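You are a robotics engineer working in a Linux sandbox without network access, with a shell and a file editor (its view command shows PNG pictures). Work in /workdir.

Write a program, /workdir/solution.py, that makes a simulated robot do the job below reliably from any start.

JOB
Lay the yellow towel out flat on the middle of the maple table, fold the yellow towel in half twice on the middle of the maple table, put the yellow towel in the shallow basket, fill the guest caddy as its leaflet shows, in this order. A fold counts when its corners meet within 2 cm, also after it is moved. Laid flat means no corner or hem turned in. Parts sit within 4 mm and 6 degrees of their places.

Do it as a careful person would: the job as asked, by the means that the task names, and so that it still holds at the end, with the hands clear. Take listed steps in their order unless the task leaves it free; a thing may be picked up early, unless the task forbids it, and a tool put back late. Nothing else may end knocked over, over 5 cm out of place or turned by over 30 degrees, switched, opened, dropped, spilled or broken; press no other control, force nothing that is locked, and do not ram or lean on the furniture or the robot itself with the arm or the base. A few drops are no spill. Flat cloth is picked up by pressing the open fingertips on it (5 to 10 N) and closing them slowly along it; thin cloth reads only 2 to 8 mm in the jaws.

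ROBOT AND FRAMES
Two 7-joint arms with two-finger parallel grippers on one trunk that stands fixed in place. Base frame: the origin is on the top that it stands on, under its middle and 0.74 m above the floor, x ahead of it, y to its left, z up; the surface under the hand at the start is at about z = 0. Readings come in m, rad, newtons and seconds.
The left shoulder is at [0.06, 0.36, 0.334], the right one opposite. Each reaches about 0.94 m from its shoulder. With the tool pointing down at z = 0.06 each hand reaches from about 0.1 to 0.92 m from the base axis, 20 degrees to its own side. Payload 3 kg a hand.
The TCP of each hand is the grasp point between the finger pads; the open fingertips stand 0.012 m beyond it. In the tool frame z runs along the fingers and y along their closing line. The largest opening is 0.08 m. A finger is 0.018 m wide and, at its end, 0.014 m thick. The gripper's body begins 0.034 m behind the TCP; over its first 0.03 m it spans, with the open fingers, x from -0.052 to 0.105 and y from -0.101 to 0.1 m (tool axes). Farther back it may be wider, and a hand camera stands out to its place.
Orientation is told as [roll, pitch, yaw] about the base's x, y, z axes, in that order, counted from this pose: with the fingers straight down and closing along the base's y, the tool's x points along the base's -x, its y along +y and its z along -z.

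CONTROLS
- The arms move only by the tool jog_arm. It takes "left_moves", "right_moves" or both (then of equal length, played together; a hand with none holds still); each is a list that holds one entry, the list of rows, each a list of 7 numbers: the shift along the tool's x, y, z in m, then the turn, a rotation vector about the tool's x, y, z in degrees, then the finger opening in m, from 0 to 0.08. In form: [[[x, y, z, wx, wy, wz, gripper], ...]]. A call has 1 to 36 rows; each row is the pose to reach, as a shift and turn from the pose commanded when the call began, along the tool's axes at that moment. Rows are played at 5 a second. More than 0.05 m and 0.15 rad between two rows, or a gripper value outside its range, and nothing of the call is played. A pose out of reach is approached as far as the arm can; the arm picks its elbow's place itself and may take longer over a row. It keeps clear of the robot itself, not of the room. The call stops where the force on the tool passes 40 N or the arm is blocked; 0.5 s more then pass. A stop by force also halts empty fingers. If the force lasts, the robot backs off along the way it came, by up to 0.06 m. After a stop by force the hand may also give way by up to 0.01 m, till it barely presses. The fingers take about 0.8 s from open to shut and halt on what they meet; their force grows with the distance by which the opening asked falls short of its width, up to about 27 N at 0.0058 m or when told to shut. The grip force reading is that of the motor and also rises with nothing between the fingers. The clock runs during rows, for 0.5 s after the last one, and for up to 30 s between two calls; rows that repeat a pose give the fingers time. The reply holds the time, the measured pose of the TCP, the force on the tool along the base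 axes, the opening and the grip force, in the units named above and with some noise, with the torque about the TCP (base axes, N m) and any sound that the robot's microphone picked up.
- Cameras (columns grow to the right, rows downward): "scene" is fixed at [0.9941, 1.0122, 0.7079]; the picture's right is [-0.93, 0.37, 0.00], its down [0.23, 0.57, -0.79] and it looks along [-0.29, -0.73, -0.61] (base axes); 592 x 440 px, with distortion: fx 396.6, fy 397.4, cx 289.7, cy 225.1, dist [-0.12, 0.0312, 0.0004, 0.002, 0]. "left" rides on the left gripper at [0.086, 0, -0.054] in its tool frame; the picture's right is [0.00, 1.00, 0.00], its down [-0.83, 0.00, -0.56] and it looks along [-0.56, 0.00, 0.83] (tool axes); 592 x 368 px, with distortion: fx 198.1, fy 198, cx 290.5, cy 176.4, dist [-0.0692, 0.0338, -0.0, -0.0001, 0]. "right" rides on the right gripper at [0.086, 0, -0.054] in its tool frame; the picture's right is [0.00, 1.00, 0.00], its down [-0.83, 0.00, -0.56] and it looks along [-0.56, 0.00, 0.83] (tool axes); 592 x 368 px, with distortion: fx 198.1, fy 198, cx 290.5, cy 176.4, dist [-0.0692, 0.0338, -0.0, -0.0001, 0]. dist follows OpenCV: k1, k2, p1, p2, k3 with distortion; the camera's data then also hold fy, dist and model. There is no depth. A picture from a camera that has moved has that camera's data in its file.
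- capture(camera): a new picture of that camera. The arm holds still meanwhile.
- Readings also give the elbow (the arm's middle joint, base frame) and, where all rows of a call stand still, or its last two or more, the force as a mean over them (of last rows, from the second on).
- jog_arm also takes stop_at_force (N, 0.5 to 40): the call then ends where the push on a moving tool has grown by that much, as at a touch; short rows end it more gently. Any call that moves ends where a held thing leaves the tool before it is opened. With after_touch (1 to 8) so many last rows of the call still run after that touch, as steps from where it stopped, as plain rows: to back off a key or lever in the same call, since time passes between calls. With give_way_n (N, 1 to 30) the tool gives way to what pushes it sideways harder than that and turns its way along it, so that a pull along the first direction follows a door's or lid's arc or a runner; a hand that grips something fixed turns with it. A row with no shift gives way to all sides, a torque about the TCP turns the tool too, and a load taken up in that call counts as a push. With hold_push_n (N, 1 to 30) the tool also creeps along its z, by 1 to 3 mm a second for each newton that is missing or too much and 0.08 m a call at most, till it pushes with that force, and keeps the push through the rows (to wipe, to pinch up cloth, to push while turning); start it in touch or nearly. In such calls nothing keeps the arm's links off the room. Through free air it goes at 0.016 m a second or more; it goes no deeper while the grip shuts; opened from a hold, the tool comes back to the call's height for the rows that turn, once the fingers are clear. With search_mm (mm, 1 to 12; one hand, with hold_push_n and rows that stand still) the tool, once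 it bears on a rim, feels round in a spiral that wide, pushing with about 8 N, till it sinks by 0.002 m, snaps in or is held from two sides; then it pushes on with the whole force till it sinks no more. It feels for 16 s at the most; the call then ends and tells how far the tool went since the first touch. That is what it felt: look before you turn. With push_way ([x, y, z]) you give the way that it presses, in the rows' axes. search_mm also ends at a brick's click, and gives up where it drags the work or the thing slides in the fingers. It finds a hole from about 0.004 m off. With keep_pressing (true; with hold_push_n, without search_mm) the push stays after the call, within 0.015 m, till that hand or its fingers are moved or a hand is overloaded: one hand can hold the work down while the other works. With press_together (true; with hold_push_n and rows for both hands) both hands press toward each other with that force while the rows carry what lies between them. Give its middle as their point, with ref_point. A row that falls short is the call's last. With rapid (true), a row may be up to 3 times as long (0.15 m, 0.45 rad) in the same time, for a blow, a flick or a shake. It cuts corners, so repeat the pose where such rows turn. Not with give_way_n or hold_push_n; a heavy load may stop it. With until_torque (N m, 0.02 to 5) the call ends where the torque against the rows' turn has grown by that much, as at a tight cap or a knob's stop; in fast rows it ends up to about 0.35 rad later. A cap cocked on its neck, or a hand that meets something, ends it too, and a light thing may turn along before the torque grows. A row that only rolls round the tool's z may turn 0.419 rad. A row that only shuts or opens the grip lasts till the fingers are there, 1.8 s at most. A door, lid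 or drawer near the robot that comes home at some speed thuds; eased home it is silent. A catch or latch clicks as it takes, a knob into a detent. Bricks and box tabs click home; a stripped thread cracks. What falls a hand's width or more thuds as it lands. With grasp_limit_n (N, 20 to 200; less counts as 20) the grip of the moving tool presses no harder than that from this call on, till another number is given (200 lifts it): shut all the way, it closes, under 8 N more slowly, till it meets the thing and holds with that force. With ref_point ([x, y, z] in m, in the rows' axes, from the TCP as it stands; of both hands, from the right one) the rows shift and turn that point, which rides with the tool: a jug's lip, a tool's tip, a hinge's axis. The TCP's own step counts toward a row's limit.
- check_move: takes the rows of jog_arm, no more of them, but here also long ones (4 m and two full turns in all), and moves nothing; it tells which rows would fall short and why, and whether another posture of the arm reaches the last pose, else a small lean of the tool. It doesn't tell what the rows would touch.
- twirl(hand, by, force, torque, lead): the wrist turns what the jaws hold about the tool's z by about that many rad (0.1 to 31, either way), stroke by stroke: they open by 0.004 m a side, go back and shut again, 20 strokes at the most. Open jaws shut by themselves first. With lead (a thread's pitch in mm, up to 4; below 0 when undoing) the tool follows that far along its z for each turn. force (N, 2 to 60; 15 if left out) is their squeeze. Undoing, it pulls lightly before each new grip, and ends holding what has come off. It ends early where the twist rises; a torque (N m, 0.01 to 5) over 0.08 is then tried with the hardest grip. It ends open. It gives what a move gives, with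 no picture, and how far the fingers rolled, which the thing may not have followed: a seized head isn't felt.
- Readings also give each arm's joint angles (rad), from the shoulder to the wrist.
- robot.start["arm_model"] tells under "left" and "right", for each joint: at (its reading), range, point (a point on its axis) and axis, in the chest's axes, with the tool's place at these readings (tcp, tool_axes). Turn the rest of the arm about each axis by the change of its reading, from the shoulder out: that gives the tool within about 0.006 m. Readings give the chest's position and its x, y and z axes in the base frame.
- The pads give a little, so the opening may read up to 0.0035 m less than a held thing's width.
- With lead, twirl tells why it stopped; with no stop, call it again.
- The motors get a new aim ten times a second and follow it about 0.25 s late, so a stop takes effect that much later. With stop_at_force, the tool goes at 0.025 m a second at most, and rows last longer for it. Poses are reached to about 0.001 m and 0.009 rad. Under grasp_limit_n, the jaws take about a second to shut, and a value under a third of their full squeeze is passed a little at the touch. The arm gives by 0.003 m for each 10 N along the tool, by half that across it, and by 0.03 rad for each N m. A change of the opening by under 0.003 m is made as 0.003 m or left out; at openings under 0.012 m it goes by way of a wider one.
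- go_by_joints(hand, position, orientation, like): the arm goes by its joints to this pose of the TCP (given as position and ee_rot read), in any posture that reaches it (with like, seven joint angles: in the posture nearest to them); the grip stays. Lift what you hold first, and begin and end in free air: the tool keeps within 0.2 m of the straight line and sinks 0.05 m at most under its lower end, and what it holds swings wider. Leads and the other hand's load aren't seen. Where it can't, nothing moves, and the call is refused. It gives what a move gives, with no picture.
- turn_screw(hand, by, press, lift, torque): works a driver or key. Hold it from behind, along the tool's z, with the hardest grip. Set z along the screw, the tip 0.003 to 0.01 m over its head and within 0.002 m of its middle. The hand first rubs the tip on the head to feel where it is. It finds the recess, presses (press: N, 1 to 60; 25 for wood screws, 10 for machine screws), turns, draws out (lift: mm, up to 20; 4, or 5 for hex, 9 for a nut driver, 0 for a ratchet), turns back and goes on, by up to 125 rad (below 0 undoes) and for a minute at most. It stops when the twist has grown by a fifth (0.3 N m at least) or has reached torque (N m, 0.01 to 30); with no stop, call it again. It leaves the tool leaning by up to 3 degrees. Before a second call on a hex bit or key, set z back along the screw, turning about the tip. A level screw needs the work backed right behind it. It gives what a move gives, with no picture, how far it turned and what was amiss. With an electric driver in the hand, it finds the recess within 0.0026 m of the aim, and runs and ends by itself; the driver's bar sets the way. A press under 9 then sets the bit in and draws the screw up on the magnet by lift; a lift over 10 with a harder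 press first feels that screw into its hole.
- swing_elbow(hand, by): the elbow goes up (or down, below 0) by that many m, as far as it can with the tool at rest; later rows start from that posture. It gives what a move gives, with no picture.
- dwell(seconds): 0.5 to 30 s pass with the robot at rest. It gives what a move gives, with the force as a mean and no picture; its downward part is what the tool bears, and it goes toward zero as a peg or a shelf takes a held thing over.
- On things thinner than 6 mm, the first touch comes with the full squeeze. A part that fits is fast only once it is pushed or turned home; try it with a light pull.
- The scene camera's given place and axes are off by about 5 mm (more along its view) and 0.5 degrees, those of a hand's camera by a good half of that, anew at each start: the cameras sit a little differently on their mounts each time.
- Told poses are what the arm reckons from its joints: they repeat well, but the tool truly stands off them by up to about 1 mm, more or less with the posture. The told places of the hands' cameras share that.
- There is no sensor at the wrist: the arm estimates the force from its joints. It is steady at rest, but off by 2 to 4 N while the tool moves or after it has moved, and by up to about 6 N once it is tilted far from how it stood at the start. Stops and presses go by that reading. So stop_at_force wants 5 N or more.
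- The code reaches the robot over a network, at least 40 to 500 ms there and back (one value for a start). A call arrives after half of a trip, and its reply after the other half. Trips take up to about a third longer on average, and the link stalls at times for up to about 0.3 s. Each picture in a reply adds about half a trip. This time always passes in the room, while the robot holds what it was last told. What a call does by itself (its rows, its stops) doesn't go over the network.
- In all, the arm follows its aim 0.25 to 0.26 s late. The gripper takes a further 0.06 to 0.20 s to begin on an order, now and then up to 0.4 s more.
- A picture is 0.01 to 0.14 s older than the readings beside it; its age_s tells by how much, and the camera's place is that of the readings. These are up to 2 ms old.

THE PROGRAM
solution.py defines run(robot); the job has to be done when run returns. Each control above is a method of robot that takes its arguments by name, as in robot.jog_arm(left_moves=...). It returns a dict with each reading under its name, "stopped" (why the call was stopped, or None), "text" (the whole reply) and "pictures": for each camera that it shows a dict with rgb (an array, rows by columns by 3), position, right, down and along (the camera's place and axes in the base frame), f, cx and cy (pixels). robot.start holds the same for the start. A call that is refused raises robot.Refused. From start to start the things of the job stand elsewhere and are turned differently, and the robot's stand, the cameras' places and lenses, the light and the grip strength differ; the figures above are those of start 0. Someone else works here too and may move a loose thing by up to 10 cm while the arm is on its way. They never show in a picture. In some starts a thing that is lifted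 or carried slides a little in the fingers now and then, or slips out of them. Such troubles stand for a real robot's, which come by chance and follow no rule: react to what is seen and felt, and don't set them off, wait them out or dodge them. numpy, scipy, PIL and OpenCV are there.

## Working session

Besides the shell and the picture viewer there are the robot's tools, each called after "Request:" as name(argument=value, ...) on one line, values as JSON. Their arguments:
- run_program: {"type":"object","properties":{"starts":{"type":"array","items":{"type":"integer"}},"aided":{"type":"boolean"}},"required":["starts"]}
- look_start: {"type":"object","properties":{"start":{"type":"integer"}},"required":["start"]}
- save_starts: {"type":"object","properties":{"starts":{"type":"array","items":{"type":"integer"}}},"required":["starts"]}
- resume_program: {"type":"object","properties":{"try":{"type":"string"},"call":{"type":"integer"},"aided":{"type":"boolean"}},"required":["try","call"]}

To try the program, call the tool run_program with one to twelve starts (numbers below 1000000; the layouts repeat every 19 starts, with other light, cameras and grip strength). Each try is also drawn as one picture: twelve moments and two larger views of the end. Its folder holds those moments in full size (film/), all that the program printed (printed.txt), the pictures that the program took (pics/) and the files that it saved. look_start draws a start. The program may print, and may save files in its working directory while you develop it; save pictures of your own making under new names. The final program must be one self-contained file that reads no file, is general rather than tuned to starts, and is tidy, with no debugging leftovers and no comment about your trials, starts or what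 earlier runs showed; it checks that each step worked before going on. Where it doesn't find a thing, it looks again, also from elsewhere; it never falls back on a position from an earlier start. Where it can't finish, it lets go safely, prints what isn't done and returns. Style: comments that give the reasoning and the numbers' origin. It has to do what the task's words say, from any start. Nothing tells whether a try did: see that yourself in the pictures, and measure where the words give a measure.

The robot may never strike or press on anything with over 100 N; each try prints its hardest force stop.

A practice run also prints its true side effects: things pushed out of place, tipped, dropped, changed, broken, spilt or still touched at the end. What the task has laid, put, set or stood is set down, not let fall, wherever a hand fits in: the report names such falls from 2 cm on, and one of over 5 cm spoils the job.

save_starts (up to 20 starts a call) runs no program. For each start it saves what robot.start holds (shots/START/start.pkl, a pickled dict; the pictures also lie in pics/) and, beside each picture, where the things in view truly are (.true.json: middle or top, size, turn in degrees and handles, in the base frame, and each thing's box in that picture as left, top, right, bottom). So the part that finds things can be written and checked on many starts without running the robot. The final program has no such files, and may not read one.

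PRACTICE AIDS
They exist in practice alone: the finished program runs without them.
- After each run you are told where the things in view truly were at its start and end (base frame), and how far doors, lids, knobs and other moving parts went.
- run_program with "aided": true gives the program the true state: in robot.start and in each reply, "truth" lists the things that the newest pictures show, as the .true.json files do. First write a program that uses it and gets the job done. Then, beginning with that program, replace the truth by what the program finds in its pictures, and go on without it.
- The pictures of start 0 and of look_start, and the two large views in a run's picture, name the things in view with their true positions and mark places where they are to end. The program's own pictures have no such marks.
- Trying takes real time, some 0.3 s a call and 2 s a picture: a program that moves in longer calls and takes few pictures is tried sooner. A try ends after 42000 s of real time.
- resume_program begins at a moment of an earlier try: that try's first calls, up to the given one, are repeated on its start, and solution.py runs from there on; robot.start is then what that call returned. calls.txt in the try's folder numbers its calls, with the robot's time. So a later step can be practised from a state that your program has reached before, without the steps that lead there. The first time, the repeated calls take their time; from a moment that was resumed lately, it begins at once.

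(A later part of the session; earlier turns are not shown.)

Request:
run_program(starts=[1400,1401,1402,1403,1404,1405,1406,1407,1408,1409,1410,1411], aided=true)

```text
start 1400: the program ran to its end; ended at 621 s after 298 calls; force stops 0; side effects: towel basket was pushed out of place; fingertip towel is still touched; picture: runs/077_start1400/film.png
truly, at the start (base frame, m): yellow towel middle [0.537, 0.179, 0.022], its own corners [[0.521, 0.118, 0.003], [0.447, 0.237, 0.004], [0.51, 0.242, 0.041], [0.593, 0.085, 0.003]], 29% lying open; middle of the maple table top [0.46, 0.18, 0.0], turned 90.0 degrees; towel basket top [0.546, 0.413, 0.008], turned 87.0 degrees; bamboo guest caddy middle [0.634, -0.148, 0.008], turned 111.0 degrees; mini shampoo middle [0.408, -0.092, 0.043], turned 90.0 degrees; mini lotion middle [0.408, -0.248, 0.043], turned 90.0 degrees; mini body wash middle [0.408, -0.142, 0.043], turned 90.0 degrees; votive candle middle [0.408, -0.195, 0.025], turned 90.0 degrees; round guest dish middle [0.478, -0.106, 0.015], turned 90.0 degrees; guest cup middle [0.478, -0.236, 0.039], turned 90.0 degrees; round guest soap middle [0.48, -0.173, 0.015], turned 90.0 degrees; shallow basket middle [0.546, 0.413, 0.023], turned 87.0 degrees; gray toiletry tray middle [0.445, -0.17, 0.007], turned 90.0 degrees; red t-shirt middle [0.347, -0.461, 0.036], its own corners (two of the hem, then the upper outer ends) [[0.426, -0.457, 0.005], [0.354, -0.465, 0.005], [0.298, -0.363, 0.005], [0.402, -0.538, 0.005]], the middle of its top edge [0.263, -0.438, 0.009], 20% lying open; small wash tub middle [0.35, -0.452, 0.023], turned 90.0 degrees
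truly, at the end (base frame, m): yellow towel middle [0.588, 0.218, 0.004], its own corners [[0.448, 0.031, 0.003], [0.445, 0.405, 0.005], [0.721, 0.407, 0.003], [0.727, 0.031, 0.003]], 92% lying open; middle of the maple table top [0.46, 0.18, 0.0], turned 90.0 degrees; towel basket top [0.281, 0.44, 0.008], turned 2.0 degrees; bamboo guest caddy middle [0.634, -0.148, 0.008], turned 111.0 degrees; mini shampoo middle [0.408, -0.092, 0.043], turned 90.0 degrees; mini lotion middle [0.408, -0.248, 0.043], turned 90.0 degrees; mini body wash middle [0.408, -0.142, 0.043], turned 90.0 degrees; votive candle middle [0.408, -0.195, 0.025], turned 90.0 degrees; round guest dish middle [0.478, -0.106, 0.015], turned 90.0 degrees; guest cup middle [0.478, -0.236, 0.039], turned 90.0 degrees; round guest soap middle [0.48, -0.173, 0.015], turned 90.0 degrees; shallow basket middle [0.281, 0.44, 0.023], turned 2.0 degrees; guest caddy leaflet middle [0.202, -0.05, 0.133], turned 89.0 degrees; gray toiletry tray middle [0.445, -0.17, 0.007], turned 90.0 degrees
Trouble: stopped in row 3 (right hand): the held thing left the tool; the commanded pose is now the measured one.
Trouble: stopped in row 3 (left hand): the held thing left the tool; the commanded pose is now the measured one.
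Trouble: the towel's corners do not meet.
Trouble: the towel's corners do not meet.
Trouble: the towel's corners do not meet.
Trouble: a pinch came up empty.
TIME UP

start 1401: the program ran to its end; ended at 626 s after 285 calls; force stops 0; side effects: towel basket was pushed out of place; fingertip towel is still touched; picture: runs/077_start1401/film.png
truly, at the start (base frame, m): yellow towel middle [0.537, 0.279, 0.022], its own corners [[0.521, 0.218, 0.003], [0.447, 0.337, 0.004], [0.51, 0.342, 0.041], [0.593, 0.185, 0.003]], 29% lying open; middle of the maple table top [0.46, 0.28, 0.0], turned 90.0 degrees; towel basket top [0.479, 0.561, 0.008], turned 94.0 degrees; bamboo guest caddy middle [0.636, -0.047, 0.008], turned 105.0 degrees; mini shampoo middle [0.41, -0.015, 0.043], turned 93.0 degrees; mini lotion middle [0.419, -0.171, 0.043], turned 93.0 degrees; mini body wash middle [0.413, -0.065, 0.043], turned 93.0 degrees; votive candle middle [0.416, -0.118, 0.025], turned 93.0 degrees; round guest dish middle [0.481, -0.025, 0.015], turned 93.0 degrees; guest cup middle [0.488, -0.155, 0.039], turned 93.0 degrees; round guest soap middle [0.486, -0.092, 0.015], turned 93.0 degrees; shallow basket middle [0.479, 0.561, 0.023], turned 94.0 degrees; gray toiletry tray middle [0.451, -0.091, 0.007], turned 93.0 degrees
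truly, at the end (base frame, m): yellow towel middle [0.581, 0.331, 0.008], its own corners [[0.621, 0.143, 0.009], [0.643, 0.518, 0.025], [0.485, 0.524, 0.002], [0.46, 0.155, 0.001]], 68% lying open; middle of the maple table top [0.46, 0.28, 0.0], turned 90.0 degrees; towel basket top [0.221, 0.605, 0.008], turned 2.0 degrees; bamboo guest caddy middle [0.636, -0.047, 0.008], turned 105.0 degrees; mini shampoo middle [0.41, -0.015, 0.043], turned 93.0 degrees; mini lotion middle [0.419, -0.171, 0.043], turned 93.0 degrees; mini body wash middle [0.413, -0.065, 0.043], turned 93.0 degrees; votive candle middle [0.416, -0.118, 0.025], turned 93.0 degrees; round guest dish middle [0.481, -0.025, 0.015], turned 93.0 degrees; guest cup middle [0.488, -0.155, 0.039], turned 93.0 degrees; round guest soap middle [0.486, -0.092, 0.015], turned 93.0 degrees; gray toiletry tray middle [0.451, -0.091, 0.007], turned 93.0 degrees; shallow basket middle [0.221, 0.605, 0.023], turned 2.0 degrees; guest caddy leaflet middle [0.192, 0.005, 0.133], turned 88.0 degrees; small towel tub middle [0.443, 0.89, 0.023], turned 77.0 degrees
Trouble: a pinch came up empty.
Trouble: the towel's corners do not meet.
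Trouble: the towel's corners do not meet.
Trouble: the towel's corners do not meet.
Trouble: the towel's corners do not meet.
Trouble: a pinch came up empty.
Trouble: stopped in row 3 (right hand): the held thing left the tool; the commanded pose is now the measured one.
TIME UP

start 1402: the program ran to its end; ended at 622 s after 312 calls; force stops 0; side effects: towel basket was pushed out of place; picture: runs/077_start1402/film.png
truly, at the start (base frame, m): yellow towel middle [0.537, -0.121, 0.022], its own corners [[0.521, -0.182, 0.003], [0.447, -0.063, 0.004], [0.51, -0.058, 0.041], [0.593, -0.215, 0.003]], 29% lying open; middle of the maple table top [0.46, -0.12, 0.0], turned 90.0 degrees; towel basket top [0.512, 0.164, 0.008], turned 80.0 degrees; bamboo guest caddy middle [0.65, -0.441, 0.008], turned 85.0 degrees; mini shampoo middle [0.408, -0.402, 0.043], turned 99.0 degrees; mini lotion middle [0.431, -0.556, 0.043], turned 99.0 degrees; mini body wash middle [0.415, -0.451, 0.043], turned 99.0 degrees; votive candle middle [0.423, -0.504, 0.025], turned 99.0 degrees; round guest dish middle [0.479, -0.405, 0.015], turned 99.0 degrees; guest cup middle [0.499, -0.534, 0.039], turned 99.0 degrees; round guest soap middle [0.491, -0.471, 0.015], turned 99.0 degrees; gray toiletry tray middle [0.456, -0.473, 0.007], turned 99.0 degrees; guest caddy leaflet middle [0.235, -0.405, 0.133], turned 89.0 degrees; shallow basket middle [0.512, 0.164, 0.023], turned 80.0 degrees; red t-shirt middle [0.347, -0.761, 0.036], its own corners (two of the hem, then the upper outer ends) [[0.426, -0.757, 0.005], [0.354, -0.765, 0.005], [0.298, -0.663, 0.005], [0.402, -0.838, 0.005]], the middle of its top edge [0.263, -0.738, 0.009], 20% lying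 open; small wash tub middle [0.35, -0.752, 0.023], turned 90.0 degrees
truly, at the end (base frame, m): yellow towel middle [0.657, -0.148, 0.012], its own corners [[0.724, -0.241, 0.01], [0.725, -0.248, 0.022], [0.702, -0.255, 0.004], [0.723, -0.243, 0.004]], 27% lying open; middle of the maple table top [0.46, -0.12, 0.0], turned 90.0 degrees; towel basket top [0.474, 0.049, 0.008], turned 156.0 degrees; bamboo guest caddy middle [0.65, -0.441, 0.008], turned 85.0 degrees; mini shampoo middle [0.408, -0.402, 0.043], turned 99.0 degrees; mini lotion middle [0.431, -0.556, 0.043], turned 99.0 degrees; mini body wash middle [0.415, -0.451, 0.043], turned 99.0 degrees; votive candle middle [0.423, -0.504, 0.025], turned 99.0 degrees; round guest dish middle [0.479, -0.405, 0.015], turned 99.0 degrees; guest cup middle [0.499, -0.534, 0.039], turned 99.0 degrees; round guest soap middle [0.491, -0.471, 0.015], turned 99.0 degrees; gray toiletry tray middle [0.456, -0.473, 0.007], turned 99.0 degrees; shallow basket middle [0.474, 0.049, 0.023], turned 156.0 degrees; guest caddy leaflet middle [0.235, -0.405, 0.133], turned 89.0 degrees; red t-shirt middle [0.347, -0.761, 0.036], its own corners (two of the hem, then the upper outer ends) [[0.426, -0.757, 0.005], [0.354, -0.765, 0.005], [0.298, -0.663, 0.005], [0.402, -0.838, 0.005]], the middle of its top edge [0.263, -0.738, 0.009], 20% lying open; small wash tub middle [0.35, -0.752, 0.023], turned 90.0 degrees
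Trouble: a pinch came up empty.
TIME UP

start 1403: the program ran to its end; ended at 451 s after 213 calls; force stops 0; side effects: towel basket was pushed out of place; picture: runs/077_start1403/film.png
truly, at the start (base frame, m): yellow towel middle [0.537, 0.279, 0.022], its own corners [[0.521, 0.218, 0.003], [0.447, 0.337, 0.004], [0.51, 0.342, 0.041], [0.593, 0.185, 0.003]], 29% lying open; middle of the maple table top [0.46, 0.28, 0.0], turned 90.0 degrees; towel basket top [0.525, 0.553, 0.008], turned 65.0 degrees; bamboo guest caddy middle [0.637, -0.123, 0.008], turned -179.0 degrees; mini shampoo middle [0.408, 0.008, 0.043], turned 90.0 degrees; mini lotion middle [0.408, -0.148, 0.043], turned 90.0 degrees; mini body wash middle [0.408, -0.042, 0.043], turned 90.0 degrees; votive candle middle [0.408, -0.095, 0.025], turned 90.0 degrees; round guest dish middle [0.478, -0.006, 0.015], turned 90.0 degrees; guest cup middle [0.478, -0.136, 0.039], turned 90.0 degrees; round guest soap middle [0.48, -0.073, 0.015], turned 90.0 degrees; shallow basket middle [0.525, 0.553, 0.023], turned 65.0 degrees; gray toiletry tray middle [0.445, -0.07, 0.007], turned 90.0 degrees; red t-shirt middle [0.347, -0.361, 0.036], its own corners (two of the hem, then the upper outer ends) [[0.426, -0.357, 0.005], [0.354, -0.365, 0.005], [0.298, -0.263, 0.005], [0.402, -0.438, 0.005]], the middle of its top edge [0.263, -0.338, 0.009], 20% lying open
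truly, at the end (base frame, m): yellow towel middle [0.447, 0.434, 0.021], its own corners [[0.536, 0.503, 0.011], [0.552, 0.482, 0.011], [0.554, 0.482, 0.016], [0.545, 0.498, 0.028]], 26% lying open; middle of the maple table top [0.46, 0.28, 0.0], turned 90.0 degrees; towel basket top [0.449, 0.436, 0.008], turned 154.0 degrees; bamboo guest caddy middle [0.637, -0.123, 0.008], turned -179.0 degrees; mini shampoo middle [0.408, 0.008, 0.043], turned 90.0 degrees; mini lotion middle [0.408, -0.148, 0.043], turned 90.0 degrees; mini body wash middle [0.408, -0.042, 0.043], turned 90.0 degrees; votive candle middle [0.408, -0.095, 0.025], turned 90.0 degrees; round guest dish middle [0.478, -0.006, 0.015], turned 90.0 degrees; guest cup middle [0.478, -0.136, 0.039], turned 90.0 degrees; round guest soap middle [0.48, -0.073, 0.015], turned 90.0 degrees; shallow basket middle [0.449, 0.436, 0.023], turned 154.0 degrees; red t-shirt middle [0.347, -0.361, 0.036], its own corners (two of the hem, then the upper outer ends) [[0.426, -0.357, 0.005], [0.354, -0.365, 0.005], [0.298, -0.263, 0.005], [0.402, -0.438, 0.005]], the middle of its top edge [0.263, -0.338, 0.009], 20% lying open; small wash tub middle [0.35, -0.352, 0.023], turned 90.0 degrees
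Done: the towel lies folded in the basket and the caddy is filled.

start 1404: the program ran to its end; ended at 460 s after 238 calls; force stops 0; side effects: towel basket was pushed out of place; picture: runs/077_start1404/film.png
truly, at the start (base frame, m): yellow towel middle [0.536, 0.177, 0.024], its own corners [[0.521, 0.118, 0.003], [0.449, 0.24, 0.003], [0.503, 0.226, 0.052], [0.592, 0.084, 0.003]], 27% lying open; middle of the maple table top [0.46, 0.18, 0.0], turned 90.0 degrees; towel basket top [0.504, 0.428, 0.008], turned 61.0 degrees; bamboo guest caddy middle [0.637, -0.166, 0.008], turned 92.0 degrees; mini shampoo middle [0.422, -0.095, 0.043], turned 88.0 degrees; mini lotion middle [0.417, -0.251, 0.043], turned 88.0 degrees; mini body wash middle [0.421, -0.145, 0.043], turned 88.0 degrees; votive candle middle [0.419, -0.198, 0.025], turned 88.0 degrees; round guest dish middle [0.492, -0.111, 0.015], turned 88.0 degrees; guest cup middle [0.487, -0.241, 0.039], turned 88.0 degrees; round guest soap middle [0.491, -0.178, 0.015], turned 88.0 degrees; shallow basket middle [0.504, 0.428, 0.023], turned 61.0 degrees; gray toiletry tray middle [0.457, -0.174, 0.007], turned 88.0 degrees; red t-shirt middle [0.347, -0.461, 0.036], its own corners (two of the hem, then the upper outer ends) [[0.426, -0.457, 0.005], [0.354, -0.465, 0.005], [0.298, -0.363, 0.005], [0.402, -0.538, 0.005]], the middle of its top edge [0.263, -0.438, 0.009], 20% lying open; small wash tub middle [0.35, -0.452, 0.023], turned 90.0 degrees
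truly, at the end (base frame, m): yellow towel middle [0.469, 0.358, 0.021], its own corners [[0.565, 0.43, 0.028], [0.574, 0.41, 0.023], [0.575, 0.413, 0.016], [0.569, 0.413, 0.011]], 26% lying open; middle of the maple table top [0.46, 0.18, 0.0], turned 90.0 degrees; towel basket top [0.469, 0.363, 0.008], turned 155.0 degrees; bamboo guest caddy middle [0.637, -0.166, 0.008], turned 92.0 degrees; mini shampoo middle [0.422, -0.095, 0.043], turned 88.0 degrees; mini lotion middle [0.417, -0.251, 0.043], turned 88.0 degrees; mini body wash middle [0.421, -0.145, 0.043], turned 88.0 degrees; votive candle middle [0.419, -0.198, 0.025], turned 88.0 degrees; round guest dish middle [0.492, -0.111, 0.015], turned 88.0 degrees; guest cup middle [0.487, -0.241, 0.039], turned 88.0 degrees; round guest soap middle [0.491, -0.178, 0.015], turned 88.0 degrees; red t-shirt middle [0.347, -0.461, 0.036], its own corners (two of the hem, then the upper outer ends) [[0.426, -0.457, 0.005], [0.354, -0.465, 0.005], [0.298, -0.363, 0.005], [0.402, -0.538, 0.005]], the middle of its top edge [0.263, -0.438, 0.009], 20% lying open; small wash tub middle [0.35, -0.452, 0.023], turned 90.0 degrees; shallow basket middle [0.469, 0.363, 0.023], turned 155.0 degrees
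Trouble: a pinch came up empty.
Done: the towel lies folded in the basket and the caddy is filled.

start 1405: the program ran to its end; ended at 423 s after 214 calls; force stops 0; side effects: towel basket was pushed out of place; picture: runs/077_start1405/film.png
truly, at the start (base frame, m): yellow towel middle [0.537, 0.179, 0.022], its own corners [[0.521, 0.118, 0.003], [0.447, 0.237, 0.004], [0.51, 0.242, 0.041], [0.593, 0.085, 0.003]], 29% lying open; middle of the maple table top [0.46, 0.18, 0.0], turned 90.0 degrees; towel basket top [0.511, 0.521, 0.008], turned 78.0 degrees; bamboo guest caddy middle [0.628, -0.178, 0.008], turned -102.0 degrees; mini shampoo middle [0.408, -0.092, 0.043], turned 90.0 degrees; mini lotion middle [0.408, -0.248, 0.043], turned 90.0 degrees; mini body wash middle [0.408, -0.142, 0.043], turned 90.0 degrees; votive candle middle [0.408, -0.195, 0.025], turned 90.0 degrees; round guest dish middle [0.478, -0.106, 0.015], turned 90.0 degrees; guest cup middle [0.478, -0.236, 0.039], turned 90.0 degrees; round guest soap middle [0.48, -0.173, 0.015], turned 90.0 degrees; gray toiletry tray middle [0.445, -0.17, 0.007], turned 90.0 degrees; shallow basket middle [0.511, 0.521, 0.023], turned 78.0 degrees
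truly, at the end (base frame, m): yellow towel middle [0.458, 0.37, 0.021], its own corners [[0.555, 0.436, 0.011], [0.56, 0.428, 0.015], [0.562, 0.431, 0.02], [0.551, 0.444, 0.033]], 27% lying open; middle of the maple table top [0.46, 0.18, 0.0], turned 90.0 degrees; towel basket top [0.466, 0.365, 0.008], turned -25.0 degrees; bamboo guest caddy middle [0.628, -0.178, 0.008], turned -102.0 degrees; mini shampoo middle [0.408, -0.092, 0.043], turned 90.0 degrees; mini lotion middle [0.408, -0.248, 0.043], turned 90.0 degrees; mini body wash middle [0.408, -0.142, 0.043], turned 90.0 degrees; votive candle middle [0.408, -0.195, 0.025], turned 90.0 degrees; round guest dish middle [0.478, -0.106, 0.015], turned 90.0 degrees; guest cup middle [0.478, -0.236, 0.039], turned 90.0 degrees; round guest soap middle [0.48, -0.173, 0.015], turned 90.0 degrees; red t-shirt middle [0.347, -0.461, 0.036], its own corners (two of the hem, then the upper outer ends) [[0.426, -0.457, 0.005], [0.354, -0.465, 0.005], [0.298, -0.363, 0.005], [0.402, -0.538, 0.005]], the middle of its top edge [0.263, -0.438, 0.009], 20% lying open; small wash tub middle [0.35, -0.452, 0.023], turned 90.0 degrees; shallow basket middle [0.466, 0.365, 0.023], turned -25.0 degrees; small towel tub middle [0.356, 0.807, 0.023], turned 93.0 degrees
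Done: the towel lies folded in the basket and the caddy is filled.

start 1406: the program ran to its end; ended at 494 s after 233 calls; force stops 0; side effects: towel basket was pushed out of place; picture: runs/077_start1406/film.png
truly, at the start (base frame, m): yellow towel middle [0.537, 0.179, 0.022], its own corners [[0.521, 0.118, 0.003], [0.447, 0.237, 0.004], [0.51, 0.242, 0.041], [0.593, 0.085, 0.003]], 29% lying open; middle of the maple table top [0.46, 0.18, 0.0], turned 90.0 degrees; towel basket top [0.507, 0.483, 0.008], turned 110.0 degrees; bamboo guest caddy middle [0.648, -0.106, 0.008], turned -94.0 degrees; mini shampoo middle [0.406, -0.099, 0.043], turned 91.0 degrees; mini lotion middle [0.408, -0.255, 0.043], turned 91.0 degrees; mini body wash middle [0.406, -0.149, 0.043], turned 91.0 degrees; votive candle middle [0.407, -0.202, 0.025], turned 91.0 degrees; round guest dish middle [0.476, -0.112, 0.015], turned 91.0 degrees; guest cup middle [0.478, -0.242, 0.039], turned 91.0 degrees; round guest soap middle [0.479, -0.179, 0.015], turned 91.0 degrees; shallow basket middle [0.507, 0.483, 0.023], turned 110.0 degrees; gray toiletry tray middle [0.444, -0.177, 0.007], turned 91.0 degrees
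truly, at the end (base frame, m): yellow towel middle [0.463, 0.366, 0.021], its own corners [[0.55, 0.435, 0.011], [0.569, 0.419, 0.011], [0.57, 0.423, 0.016], [0.562, 0.431, 0.032]], 26% lying open; middle of the maple table top [0.46, 0.18, 0.0], turned 90.0 degrees; towel basket top [0.463, 0.361, 0.008], turned 155.0 degrees; bamboo guest caddy middle [0.648, -0.106, 0.008], turned -94.0 degrees; mini shampoo middle [0.406, -0.099, 0.043], turned 91.0 degrees; mini lotion middle [0.408, -0.255, 0.043], turned 91.0 degrees; mini body wash middle [0.406, -0.149, 0.043], turned 91.0 degrees; votive candle middle [0.407, -0.202, 0.025], turned 91.0 degrees; round guest dish middle [0.476, -0.112, 0.015], turned 91.0 degrees; guest cup middle [0.478, -0.242, 0.039], turned 91.0 degrees; round guest soap middle [0.479, -0.179, 0.015], turned 91.0 degrees; red t-shirt middle [0.347, -0.461, 0.036], its own corners (two of the hem, then the upper outer ends) [[0.426, -0.457, 0.005], [0.354, -0.465, 0.005], [0.298, -0.363, 0.005], [0.402, -0.538, 0.005]], the middle of its top edge [0.263, -0.438, 0.009], 20% lying open; small wash tub middle [0.35, -0.452, 0.023], turned 90.0 degrees; shallow basket middle [0.463, 0.361, 0.023], turned 155.0 degrees; small towel tub middle [0.312, 0.791, 0.023], turned 102.0 degrees
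Trouble: a layer of the towel was left behind.
Done: the towel lies folded in the basket and the caddy is filled.

start 1407: the program ran to its end; ended at 474 s after 254 calls; force stops 0; side effects: towel basket was pushed out of place; picture: runs/077_start1407/film.png
truly, at the start (base frame, m): yellow towel middle [0.537, 0.279, 0.022], its own corners [[0.521, 0.218, 0.003], [0.447, 0.337, 0.004], [0.51, 0.342, 0.041], [0.593, 0.185, 0.003]], 29% lying open; middle of the maple table top [0.46, 0.28, 0.0], turned 90.0 degrees; towel basket top [0.512, 0.521, 0.008], turned 81.0 degrees; bamboo guest caddy middle [0.651, 0.011, 0.008], turned 82.0 degrees; mini shampoo middle [0.433, -0.015, 0.043], turned 78.0 degrees; mini lotion middle [0.401, -0.168, 0.043], turned 78.0 degrees; mini body wash middle [0.423, -0.064, 0.043], turned 78.0 degrees; votive candle middle [0.412, -0.116, 0.025], turned 78.0 degrees; round guest dish middle [0.498, -0.043, 0.015], turned 78.0 degrees; guest cup middle [0.472, -0.17, 0.039], turned 78.0 degrees; round guest soap middle [0.487, -0.109, 0.015], turned 78.0 degrees; gray toiletry tray middle [0.453, -0.099, 0.007], turned 78.0 degrees; shallow basket middle [0.512, 0.521, 0.023], turned 81.0 degrees
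truly, at the end (base frame, m): yellow towel middle [0.468, 0.42, 0.022], its own corners [[0.564, 0.485, 0.011], [0.567, 0.481, 0.019], [0.569, 0.483, 0.025], [0.558, 0.497, 0.028]], 25% lying open; middle of the maple table top [0.46, 0.28, 0.0], turned 90.0 degrees; towel basket top [0.468, 0.418, 0.008], turned -25.0 degrees; bamboo guest caddy middle [0.65, -0.057, 0.008], turned 82.0 degrees; mini shampoo middle [0.433, -0.015, 0.043], turned 78.0 degrees; mini lotion middle [0.401, -0.168, 0.043], turned 78.0 degrees; mini body wash middle [0.423, -0.064, 0.043], turned 78.0 degrees; votive candle middle [0.412, -0.116, 0.025], turned 78.0 degrees; round guest dish middle [0.498, -0.043, 0.015], turned 78.0 degrees; guest cup middle [0.472, -0.17, 0.039], turned 78.0 degrees; round guest soap middle [0.487, -0.109, 0.015], turned 78.0 degrees; shallow basket middle [0.468, 0.418, 0.023], turned -25.0 degrees; red t-shirt middle [0.347, -0.361, 0.036], its own corners (two of the hem, then the upper outer ends) [[0.426, -0.357, 0.005], [0.354, -0.365, 0.005], [0.298, -0.263, 0.005], [0.402, -0.438, 0.005]], the middle of its top edge [0.263, -0.338, 0.009], 20% lying open; small wash tub middle [0.35, -0.352, 0.023], turned 90.0 degrees
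Trouble: a pinch came up empty.
Done: the towel lies folded in the basket and the caddy is filled.

start 1408: the program ran to its end; ended at 479 s after 238 calls; force stops 0; side effects: towel basket was pushed out of place; picture: runs/077_start1408/film.png
truly, at the start (base frame, m): yellow towel middle [0.537, 0.279, 0.022], its own corners [[0.521, 0.218, 0.003], [0.447, 0.337, 0.004], [0.51, 0.342, 0.041], [0.593, 0.185, 0.003]], 29% lying open; middle of the maple table top [0.46, 0.28, 0.0], turned 90.0 degrees; towel basket top [0.494, 0.623, 0.008], turned 108.0 degrees; bamboo guest caddy middle [0.632, -0.13, 0.008], turned -99.0 degrees; mini shampoo middle [0.415, 0.006, 0.043], turned 90.0 degrees; mini lotion middle [0.415, -0.15, 0.043], turned 90.0 degrees; mini body wash middle [0.415, -0.044, 0.043], turned 90.0 degrees; votive candle middle [0.415, -0.097, 0.025], turned 90.0 degrees; round guest dish middle [0.485, -0.008, 0.015], turned 90.0 degrees; guest cup middle [0.485, -0.138, 0.039], turned 90.0 degrees; round guest soap middle [0.487, -0.075, 0.015], turned 90.0 degrees; gray toiletry tray middle [0.452, -0.072, 0.007], turned 90.0 degrees; shallow basket middle [0.494, 0.623, 0.023], turned 108.0 degrees
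truly, at the end (base frame, m): yellow towel middle [0.469, 0.426, 0.022], its own corners [[0.564, 0.492, 0.011], [0.568, 0.493, 0.017], [0.568, 0.491, 0.022], [0.557, 0.504, 0.031]], 25% lying open; middle of the maple table top [0.46, 0.28, 0.0], turned 90.0 degrees; towel basket top [0.463, 0.428, 0.008], turned -25.0 degrees; bamboo guest caddy middle [0.632, -0.13, 0.008], turned -99.0 degrees; mini shampoo middle [0.415, 0.006, 0.043], turned 90.0 degrees; mini lotion middle [0.415, -0.15, 0.043], turned 90.0 degrees; mini body wash middle [0.415, -0.044, 0.043], turned 90.0 degrees; votive candle middle [0.415, -0.097, 0.025], turned 90.0 degrees; round guest dish middle [0.485, -0.008, 0.015], turned 90.0 degrees; guest cup middle [0.485, -0.138, 0.039], turned 90.0 degrees; round guest soap middle [0.487, -0.075, 0.015], turned 90.0 degrees; shallow basket middle [0.463, 0.428, 0.023], turned -25.0 degrees; red t-shirt middle [0.347, -0.361, 0.036], its own corners (two of the hem, then the upper outer ends) [[0.426, -0.357, 0.005], [0.354, -0.365, 0.005], [0.298, -0.263, 0.005], [0.402, -0.438, 0.005]], the middle of its top edge [0.263, -0.338, 0.009], 20% lying open; small wash tub middle [0.35, -0.352, 0.023], turned 90.0 degrees
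Trouble: a layer of the towel was left behind.
Trouble: the towel's corners do not meet.
Done: the towel lies folded in the basket and the caddy is filled.

start 1409: the program ran to its end; ended at 453 s after 215 calls; force stops 0; side effects: towel basket was pushed out of place; picture: runs/077_start1409/film.png
truly, at the start (base frame, m): yellow towel middle [0.537, 0.179, 0.022], its own corners [[0.521, 0.118, 0.003], [0.447, 0.237, 0.004], [0.51, 0.242, 0.041], [0.593, 0.085, 0.003]], 29% lying open; middle of the maple table top [0.46, 0.18, 0.0], turned 90.0 degrees; towel basket top [0.534, 0.545, 0.008], turned 103.0 degrees; bamboo guest caddy middle [0.636, -0.131, 0.008], turned -83.0 degrees; mini shampoo middle [0.419, -0.094, 0.043], turned 93.0 degrees; mini lotion middle [0.427, -0.25, 0.043], turned 93.0 degrees; mini body wash middle [0.422, -0.144, 0.043], turned 93.0 degrees; votive candle middle [0.425, -0.197, 0.025], turned 93.0 degrees; round guest dish middle [0.49, -0.105, 0.015], turned 93.0 degrees; guest cup middle [0.497, -0.235, 0.039], turned 93.0 degrees; round guest soap middle [0.495, -0.172, 0.015], turned 93.0 degrees; gray toiletry tray middle [0.46, -0.17, 0.007], turned 93.0 degrees; shallow basket middle [0.534, 0.545, 0.023], turned 103.0 degrees; guest caddy leaflet middle [0.198, -0.076, 0.133], turned 98.0 degrees; red t-shirt middle [0.347, -0.461, 0.036], its own corners (two of the hem, then the upper outer ends) [[0.426, -0.457, 0.005], [0.354, -0.465, 0.005], [0.298, -0.363, 0.005], [0.402, -0.538, 0.005]], the middle of its top edge [0.263, -0.438, 0.009], 20% lying open
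truly, at the end (base frame, m): yellow towel middle [0.475, 0.364, 0.021], its own corners [[0.565, 0.435, 0.011], [0.58, 0.417, 0.012], [0.582, 0.418, 0.018], [0.571, 0.431, 0.029]], 26% lying open; middle of the maple table top [0.46, 0.18, 0.0], turned 90.0 degrees; towel basket top [0.472, 0.366, 0.008], turned -25.0 degrees; bamboo guest caddy middle [0.636, -0.131, 0.008], turned -83.0 degrees; mini shampoo middle [0.419, -0.094, 0.043], turned 93.0 degrees; mini lotion middle [0.427, -0.25, 0.043], turned 93.0 degrees; mini body wash middle [0.422, -0.144, 0.043], turned 93.0 degrees; votive candle middle [0.425, -0.197, 0.025], turned 93.0 degrees; round guest dish middle [0.49, -0.105, 0.015], turned 93.0 degrees; guest cup middle [0.497, -0.235, 0.039], turned 93.0 degrees; round guest soap middle [0.495, -0.172, 0.015], turned 93.0 degrees; red t-shirt middle [0.347, -0.461, 0.036], its own corners (two of the hem, then the upper outer ends) [[0.426, -0.457, 0.005], [0.354, -0.465, 0.005], [0.298, -0.363, 0.005], [0.402, -0.538, 0.005]], the middle of its top edge [0.263, -0.438, 0.009], 20% lying open; small wash tub middle [0.35, -0.452, 0.023], turned 90.0 degrees; shallow basket middle [0.472, 0.366, 0.023], turned -25.0 degrees; small towel tub middle [0.35, 0.814, 0.023], turned 90.0 degrees
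Done: the towel lies folded in the basket and the caddy is filled.

start 1410: the program ran to its end; ended at 378 s after 214 calls; force stops 0; side effects: towel basket was pushed out of place; picture: runs/077_start1410/film.png
truly, at the start (base frame, m): yellow towel middle [0.537, 0.229, 0.022], its own corners [[0.521, 0.168, 0.003], [0.447, 0.287, 0.004], [0.51, 0.292, 0.041], [0.593, 0.135, 0.003]], 29% lying open; middle of the maple table top [0.46, 0.23, 0.0], turned 90.0 degrees; towel basket top [0.522, 0.573, 0.008], turned 80.0 degrees; bamboo guest caddy middle [0.633, -0.095, 0.008], turned 95.0 degrees; mini shampoo middle [0.404, -0.067, 0.043], turned 96.0 degrees; mini lotion middle [0.421, -0.222, 0.043], turned 96.0 degrees; mini body wash middle [0.41, -0.117, 0.043], turned 96.0 degrees; votive candle middle [0.415, -0.169, 0.025], turned 96.0 degrees; round guest dish middle [0.475, -0.073, 0.015], turned 96.0 degrees; guest cup middle [0.49, -0.202, 0.039], turned 96.0 degrees; round guest soap middle [0.485, -0.14, 0.015], turned 96.0 degrees; shallow basket middle [0.522, 0.573, 0.023], turned 80.0 degrees; gray toiletry tray middle [0.45, -0.14, 0.007], turned 96.0 degrees
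truly, at the end (base frame, m): yellow towel middle [0.472, 0.388, 0.022], its own corners [[0.573, 0.445, 0.011], [0.576, 0.439, 0.015], [0.577, 0.443, 0.02], [0.569, 0.459, 0.03]], 26% lying open; middle of the maple table top [0.46, 0.23, 0.0], turned 90.0 degrees; towel basket top [0.469, 0.389, 0.008], turned 155.0 degrees; bamboo guest caddy middle [0.633, -0.095, 0.008], turned 95.0 degrees; mini shampoo middle [0.404, -0.067, 0.043], turned 96.0 degrees; mini lotion middle [0.421, -0.222, 0.043], turned 96.0 degrees; mini body wash middle [0.41, -0.117, 0.043], turned 96.0 degrees; votive candle middle [0.415, -0.169, 0.025], turned 96.0 degrees; round guest dish middle [0.475, -0.073, 0.015], turned 96.0 degrees; guest cup middle [0.49, -0.202, 0.039], turned 96.0 degrees; round guest soap middle [0.485, -0.14, 0.015], turned 96.0 degrees; red t-shirt middle [0.347, -0.411, 0.036], its own corners (two of the hem, then the upper outer ends) [[0.426, -0.407, 0.005], [0.354, -0.415, 0.005], [0.298, -0.313, 0.005], [0.402, -0.488, 0.005]], the middle of its top edge [0.263, -0.388, 0.009], 20% lying open; small wash tub middle [0.35, -0.402, 0.023], turned 90.0 degrees; shallow basket middle [0.469, 0.389, 0.023], turned 155.0 degrees
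Done: the towel lies folded in the basket and the caddy is filled.

start 1411: the program ran to its end; ended at 500 s after 228 calls; force stops 0; side effects: towel basket was pushed out of place; picture: runs/077_start1411/film.png
truly, at the start (base frame, m): yellow towel middle [0.537, 0.329, 0.022], its own corners [[0.521, 0.268, 0.003], [0.447, 0.387, 0.004], [0.51, 0.392, 0.041], [0.593, 0.235, 0.003]], 29% lying open; middle of the maple table top [0.46, 0.33, 0.0], turned 90.0 degrees; towel basket top [0.484, 0.58, 0.008], turned 95.0 degrees; bamboo guest caddy middle [0.635, 0.047, 0.008], turned -103.0 degrees; mini shampoo middle [0.402, 0.048, 0.043], turned 95.0 degrees; mini lotion middle [0.414, -0.107, 0.043], turned 95.0 degrees; mini body wash middle [0.406, -0.002, 0.043], turned 95.0 degrees; votive candle middle [0.41, -0.055, 0.025], turned 95.0 degrees; round guest dish middle [0.473, 0.04, 0.015], turned 95.0 degrees; guest cup middle [0.483, -0.09, 0.039], turned 95.0 degrees; round guest soap middle [0.48, -0.027, 0.015], turned 95.0 degrees; shallow basket middle [0.484, 0.58, 0.023], turned 95.0 degrees; gray toiletry tray middle [0.445, -0.027, 0.007], turned 95.0 degrees; guest caddy leaflet middle [0.198, 0.057, 0.133], turned 85.0 degrees; red t-shirt middle [0.347, -0.311, 0.036], its own corners (two of the hem, then the upper outer ends) [[0.426, -0.307, 0.005], [0.354, -0.315, 0.005], [0.298, -0.213, 0.005], [0.402, -0.388, 0.005]], the middle of its top edge [0.263, -0.288, 0.009], 20% lying open; small wash tub middle [0.35, -0.302, 0.023], turned 90.0 degrees
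truly, at the end (base frame, m): yellow towel middle [0.486, 0.444, 0.022], its own corners [[0.576, 0.513, 0.029], [0.588, 0.5, 0.023], [0.589, 0.502, 0.018], [0.586, 0.508, 0.012]], 26% lying open; middle of the maple table top [0.46, 0.33, 0.0], turned 90.0 degrees; towel basket top [0.474, 0.446, 0.008], turned 155.0 degrees; bamboo guest caddy middle [0.635, -0.062, 0.008], turned -103.0 degrees; mini shampoo middle [0.402, 0.048, 0.043], turned 95.0 degrees; mini lotion middle [0.414, -0.107, 0.043], turned 95.0 degrees; mini body wash middle [0.406, -0.002, 0.043], turned 95.0 degrees; votive candle middle [0.41, -0.055, 0.025], turned 95.0 degrees; round guest dish middle [0.473, 0.04, 0.015], turned 95.0 degrees; guest cup middle [0.483, -0.09, 0.039], turned 95.0 degrees; round guest soap middle [0.48, -0.027, 0.015], turned 95.0 degrees; shallow basket middle [0.474, 0.446, 0.023], turned 155.0 degrees; red t-shirt middle [0.347, -0.311, 0.036], its own corners (two of the hem, then the upper outer ends) [[0.426, -0.307, 0.005], [0.354, -0.315, 0.005], [0.298, -0.213, 0.005], [0.402, -0.388, 0.005]], the middle of its top edge [0.263, -0.288, 0.009], 20% lying open; small wash tub middle [0.35, -0.302, 0.023], turned 90.0 degrees
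Done: the towel lies folded in the basket and the caddy is filled.
```

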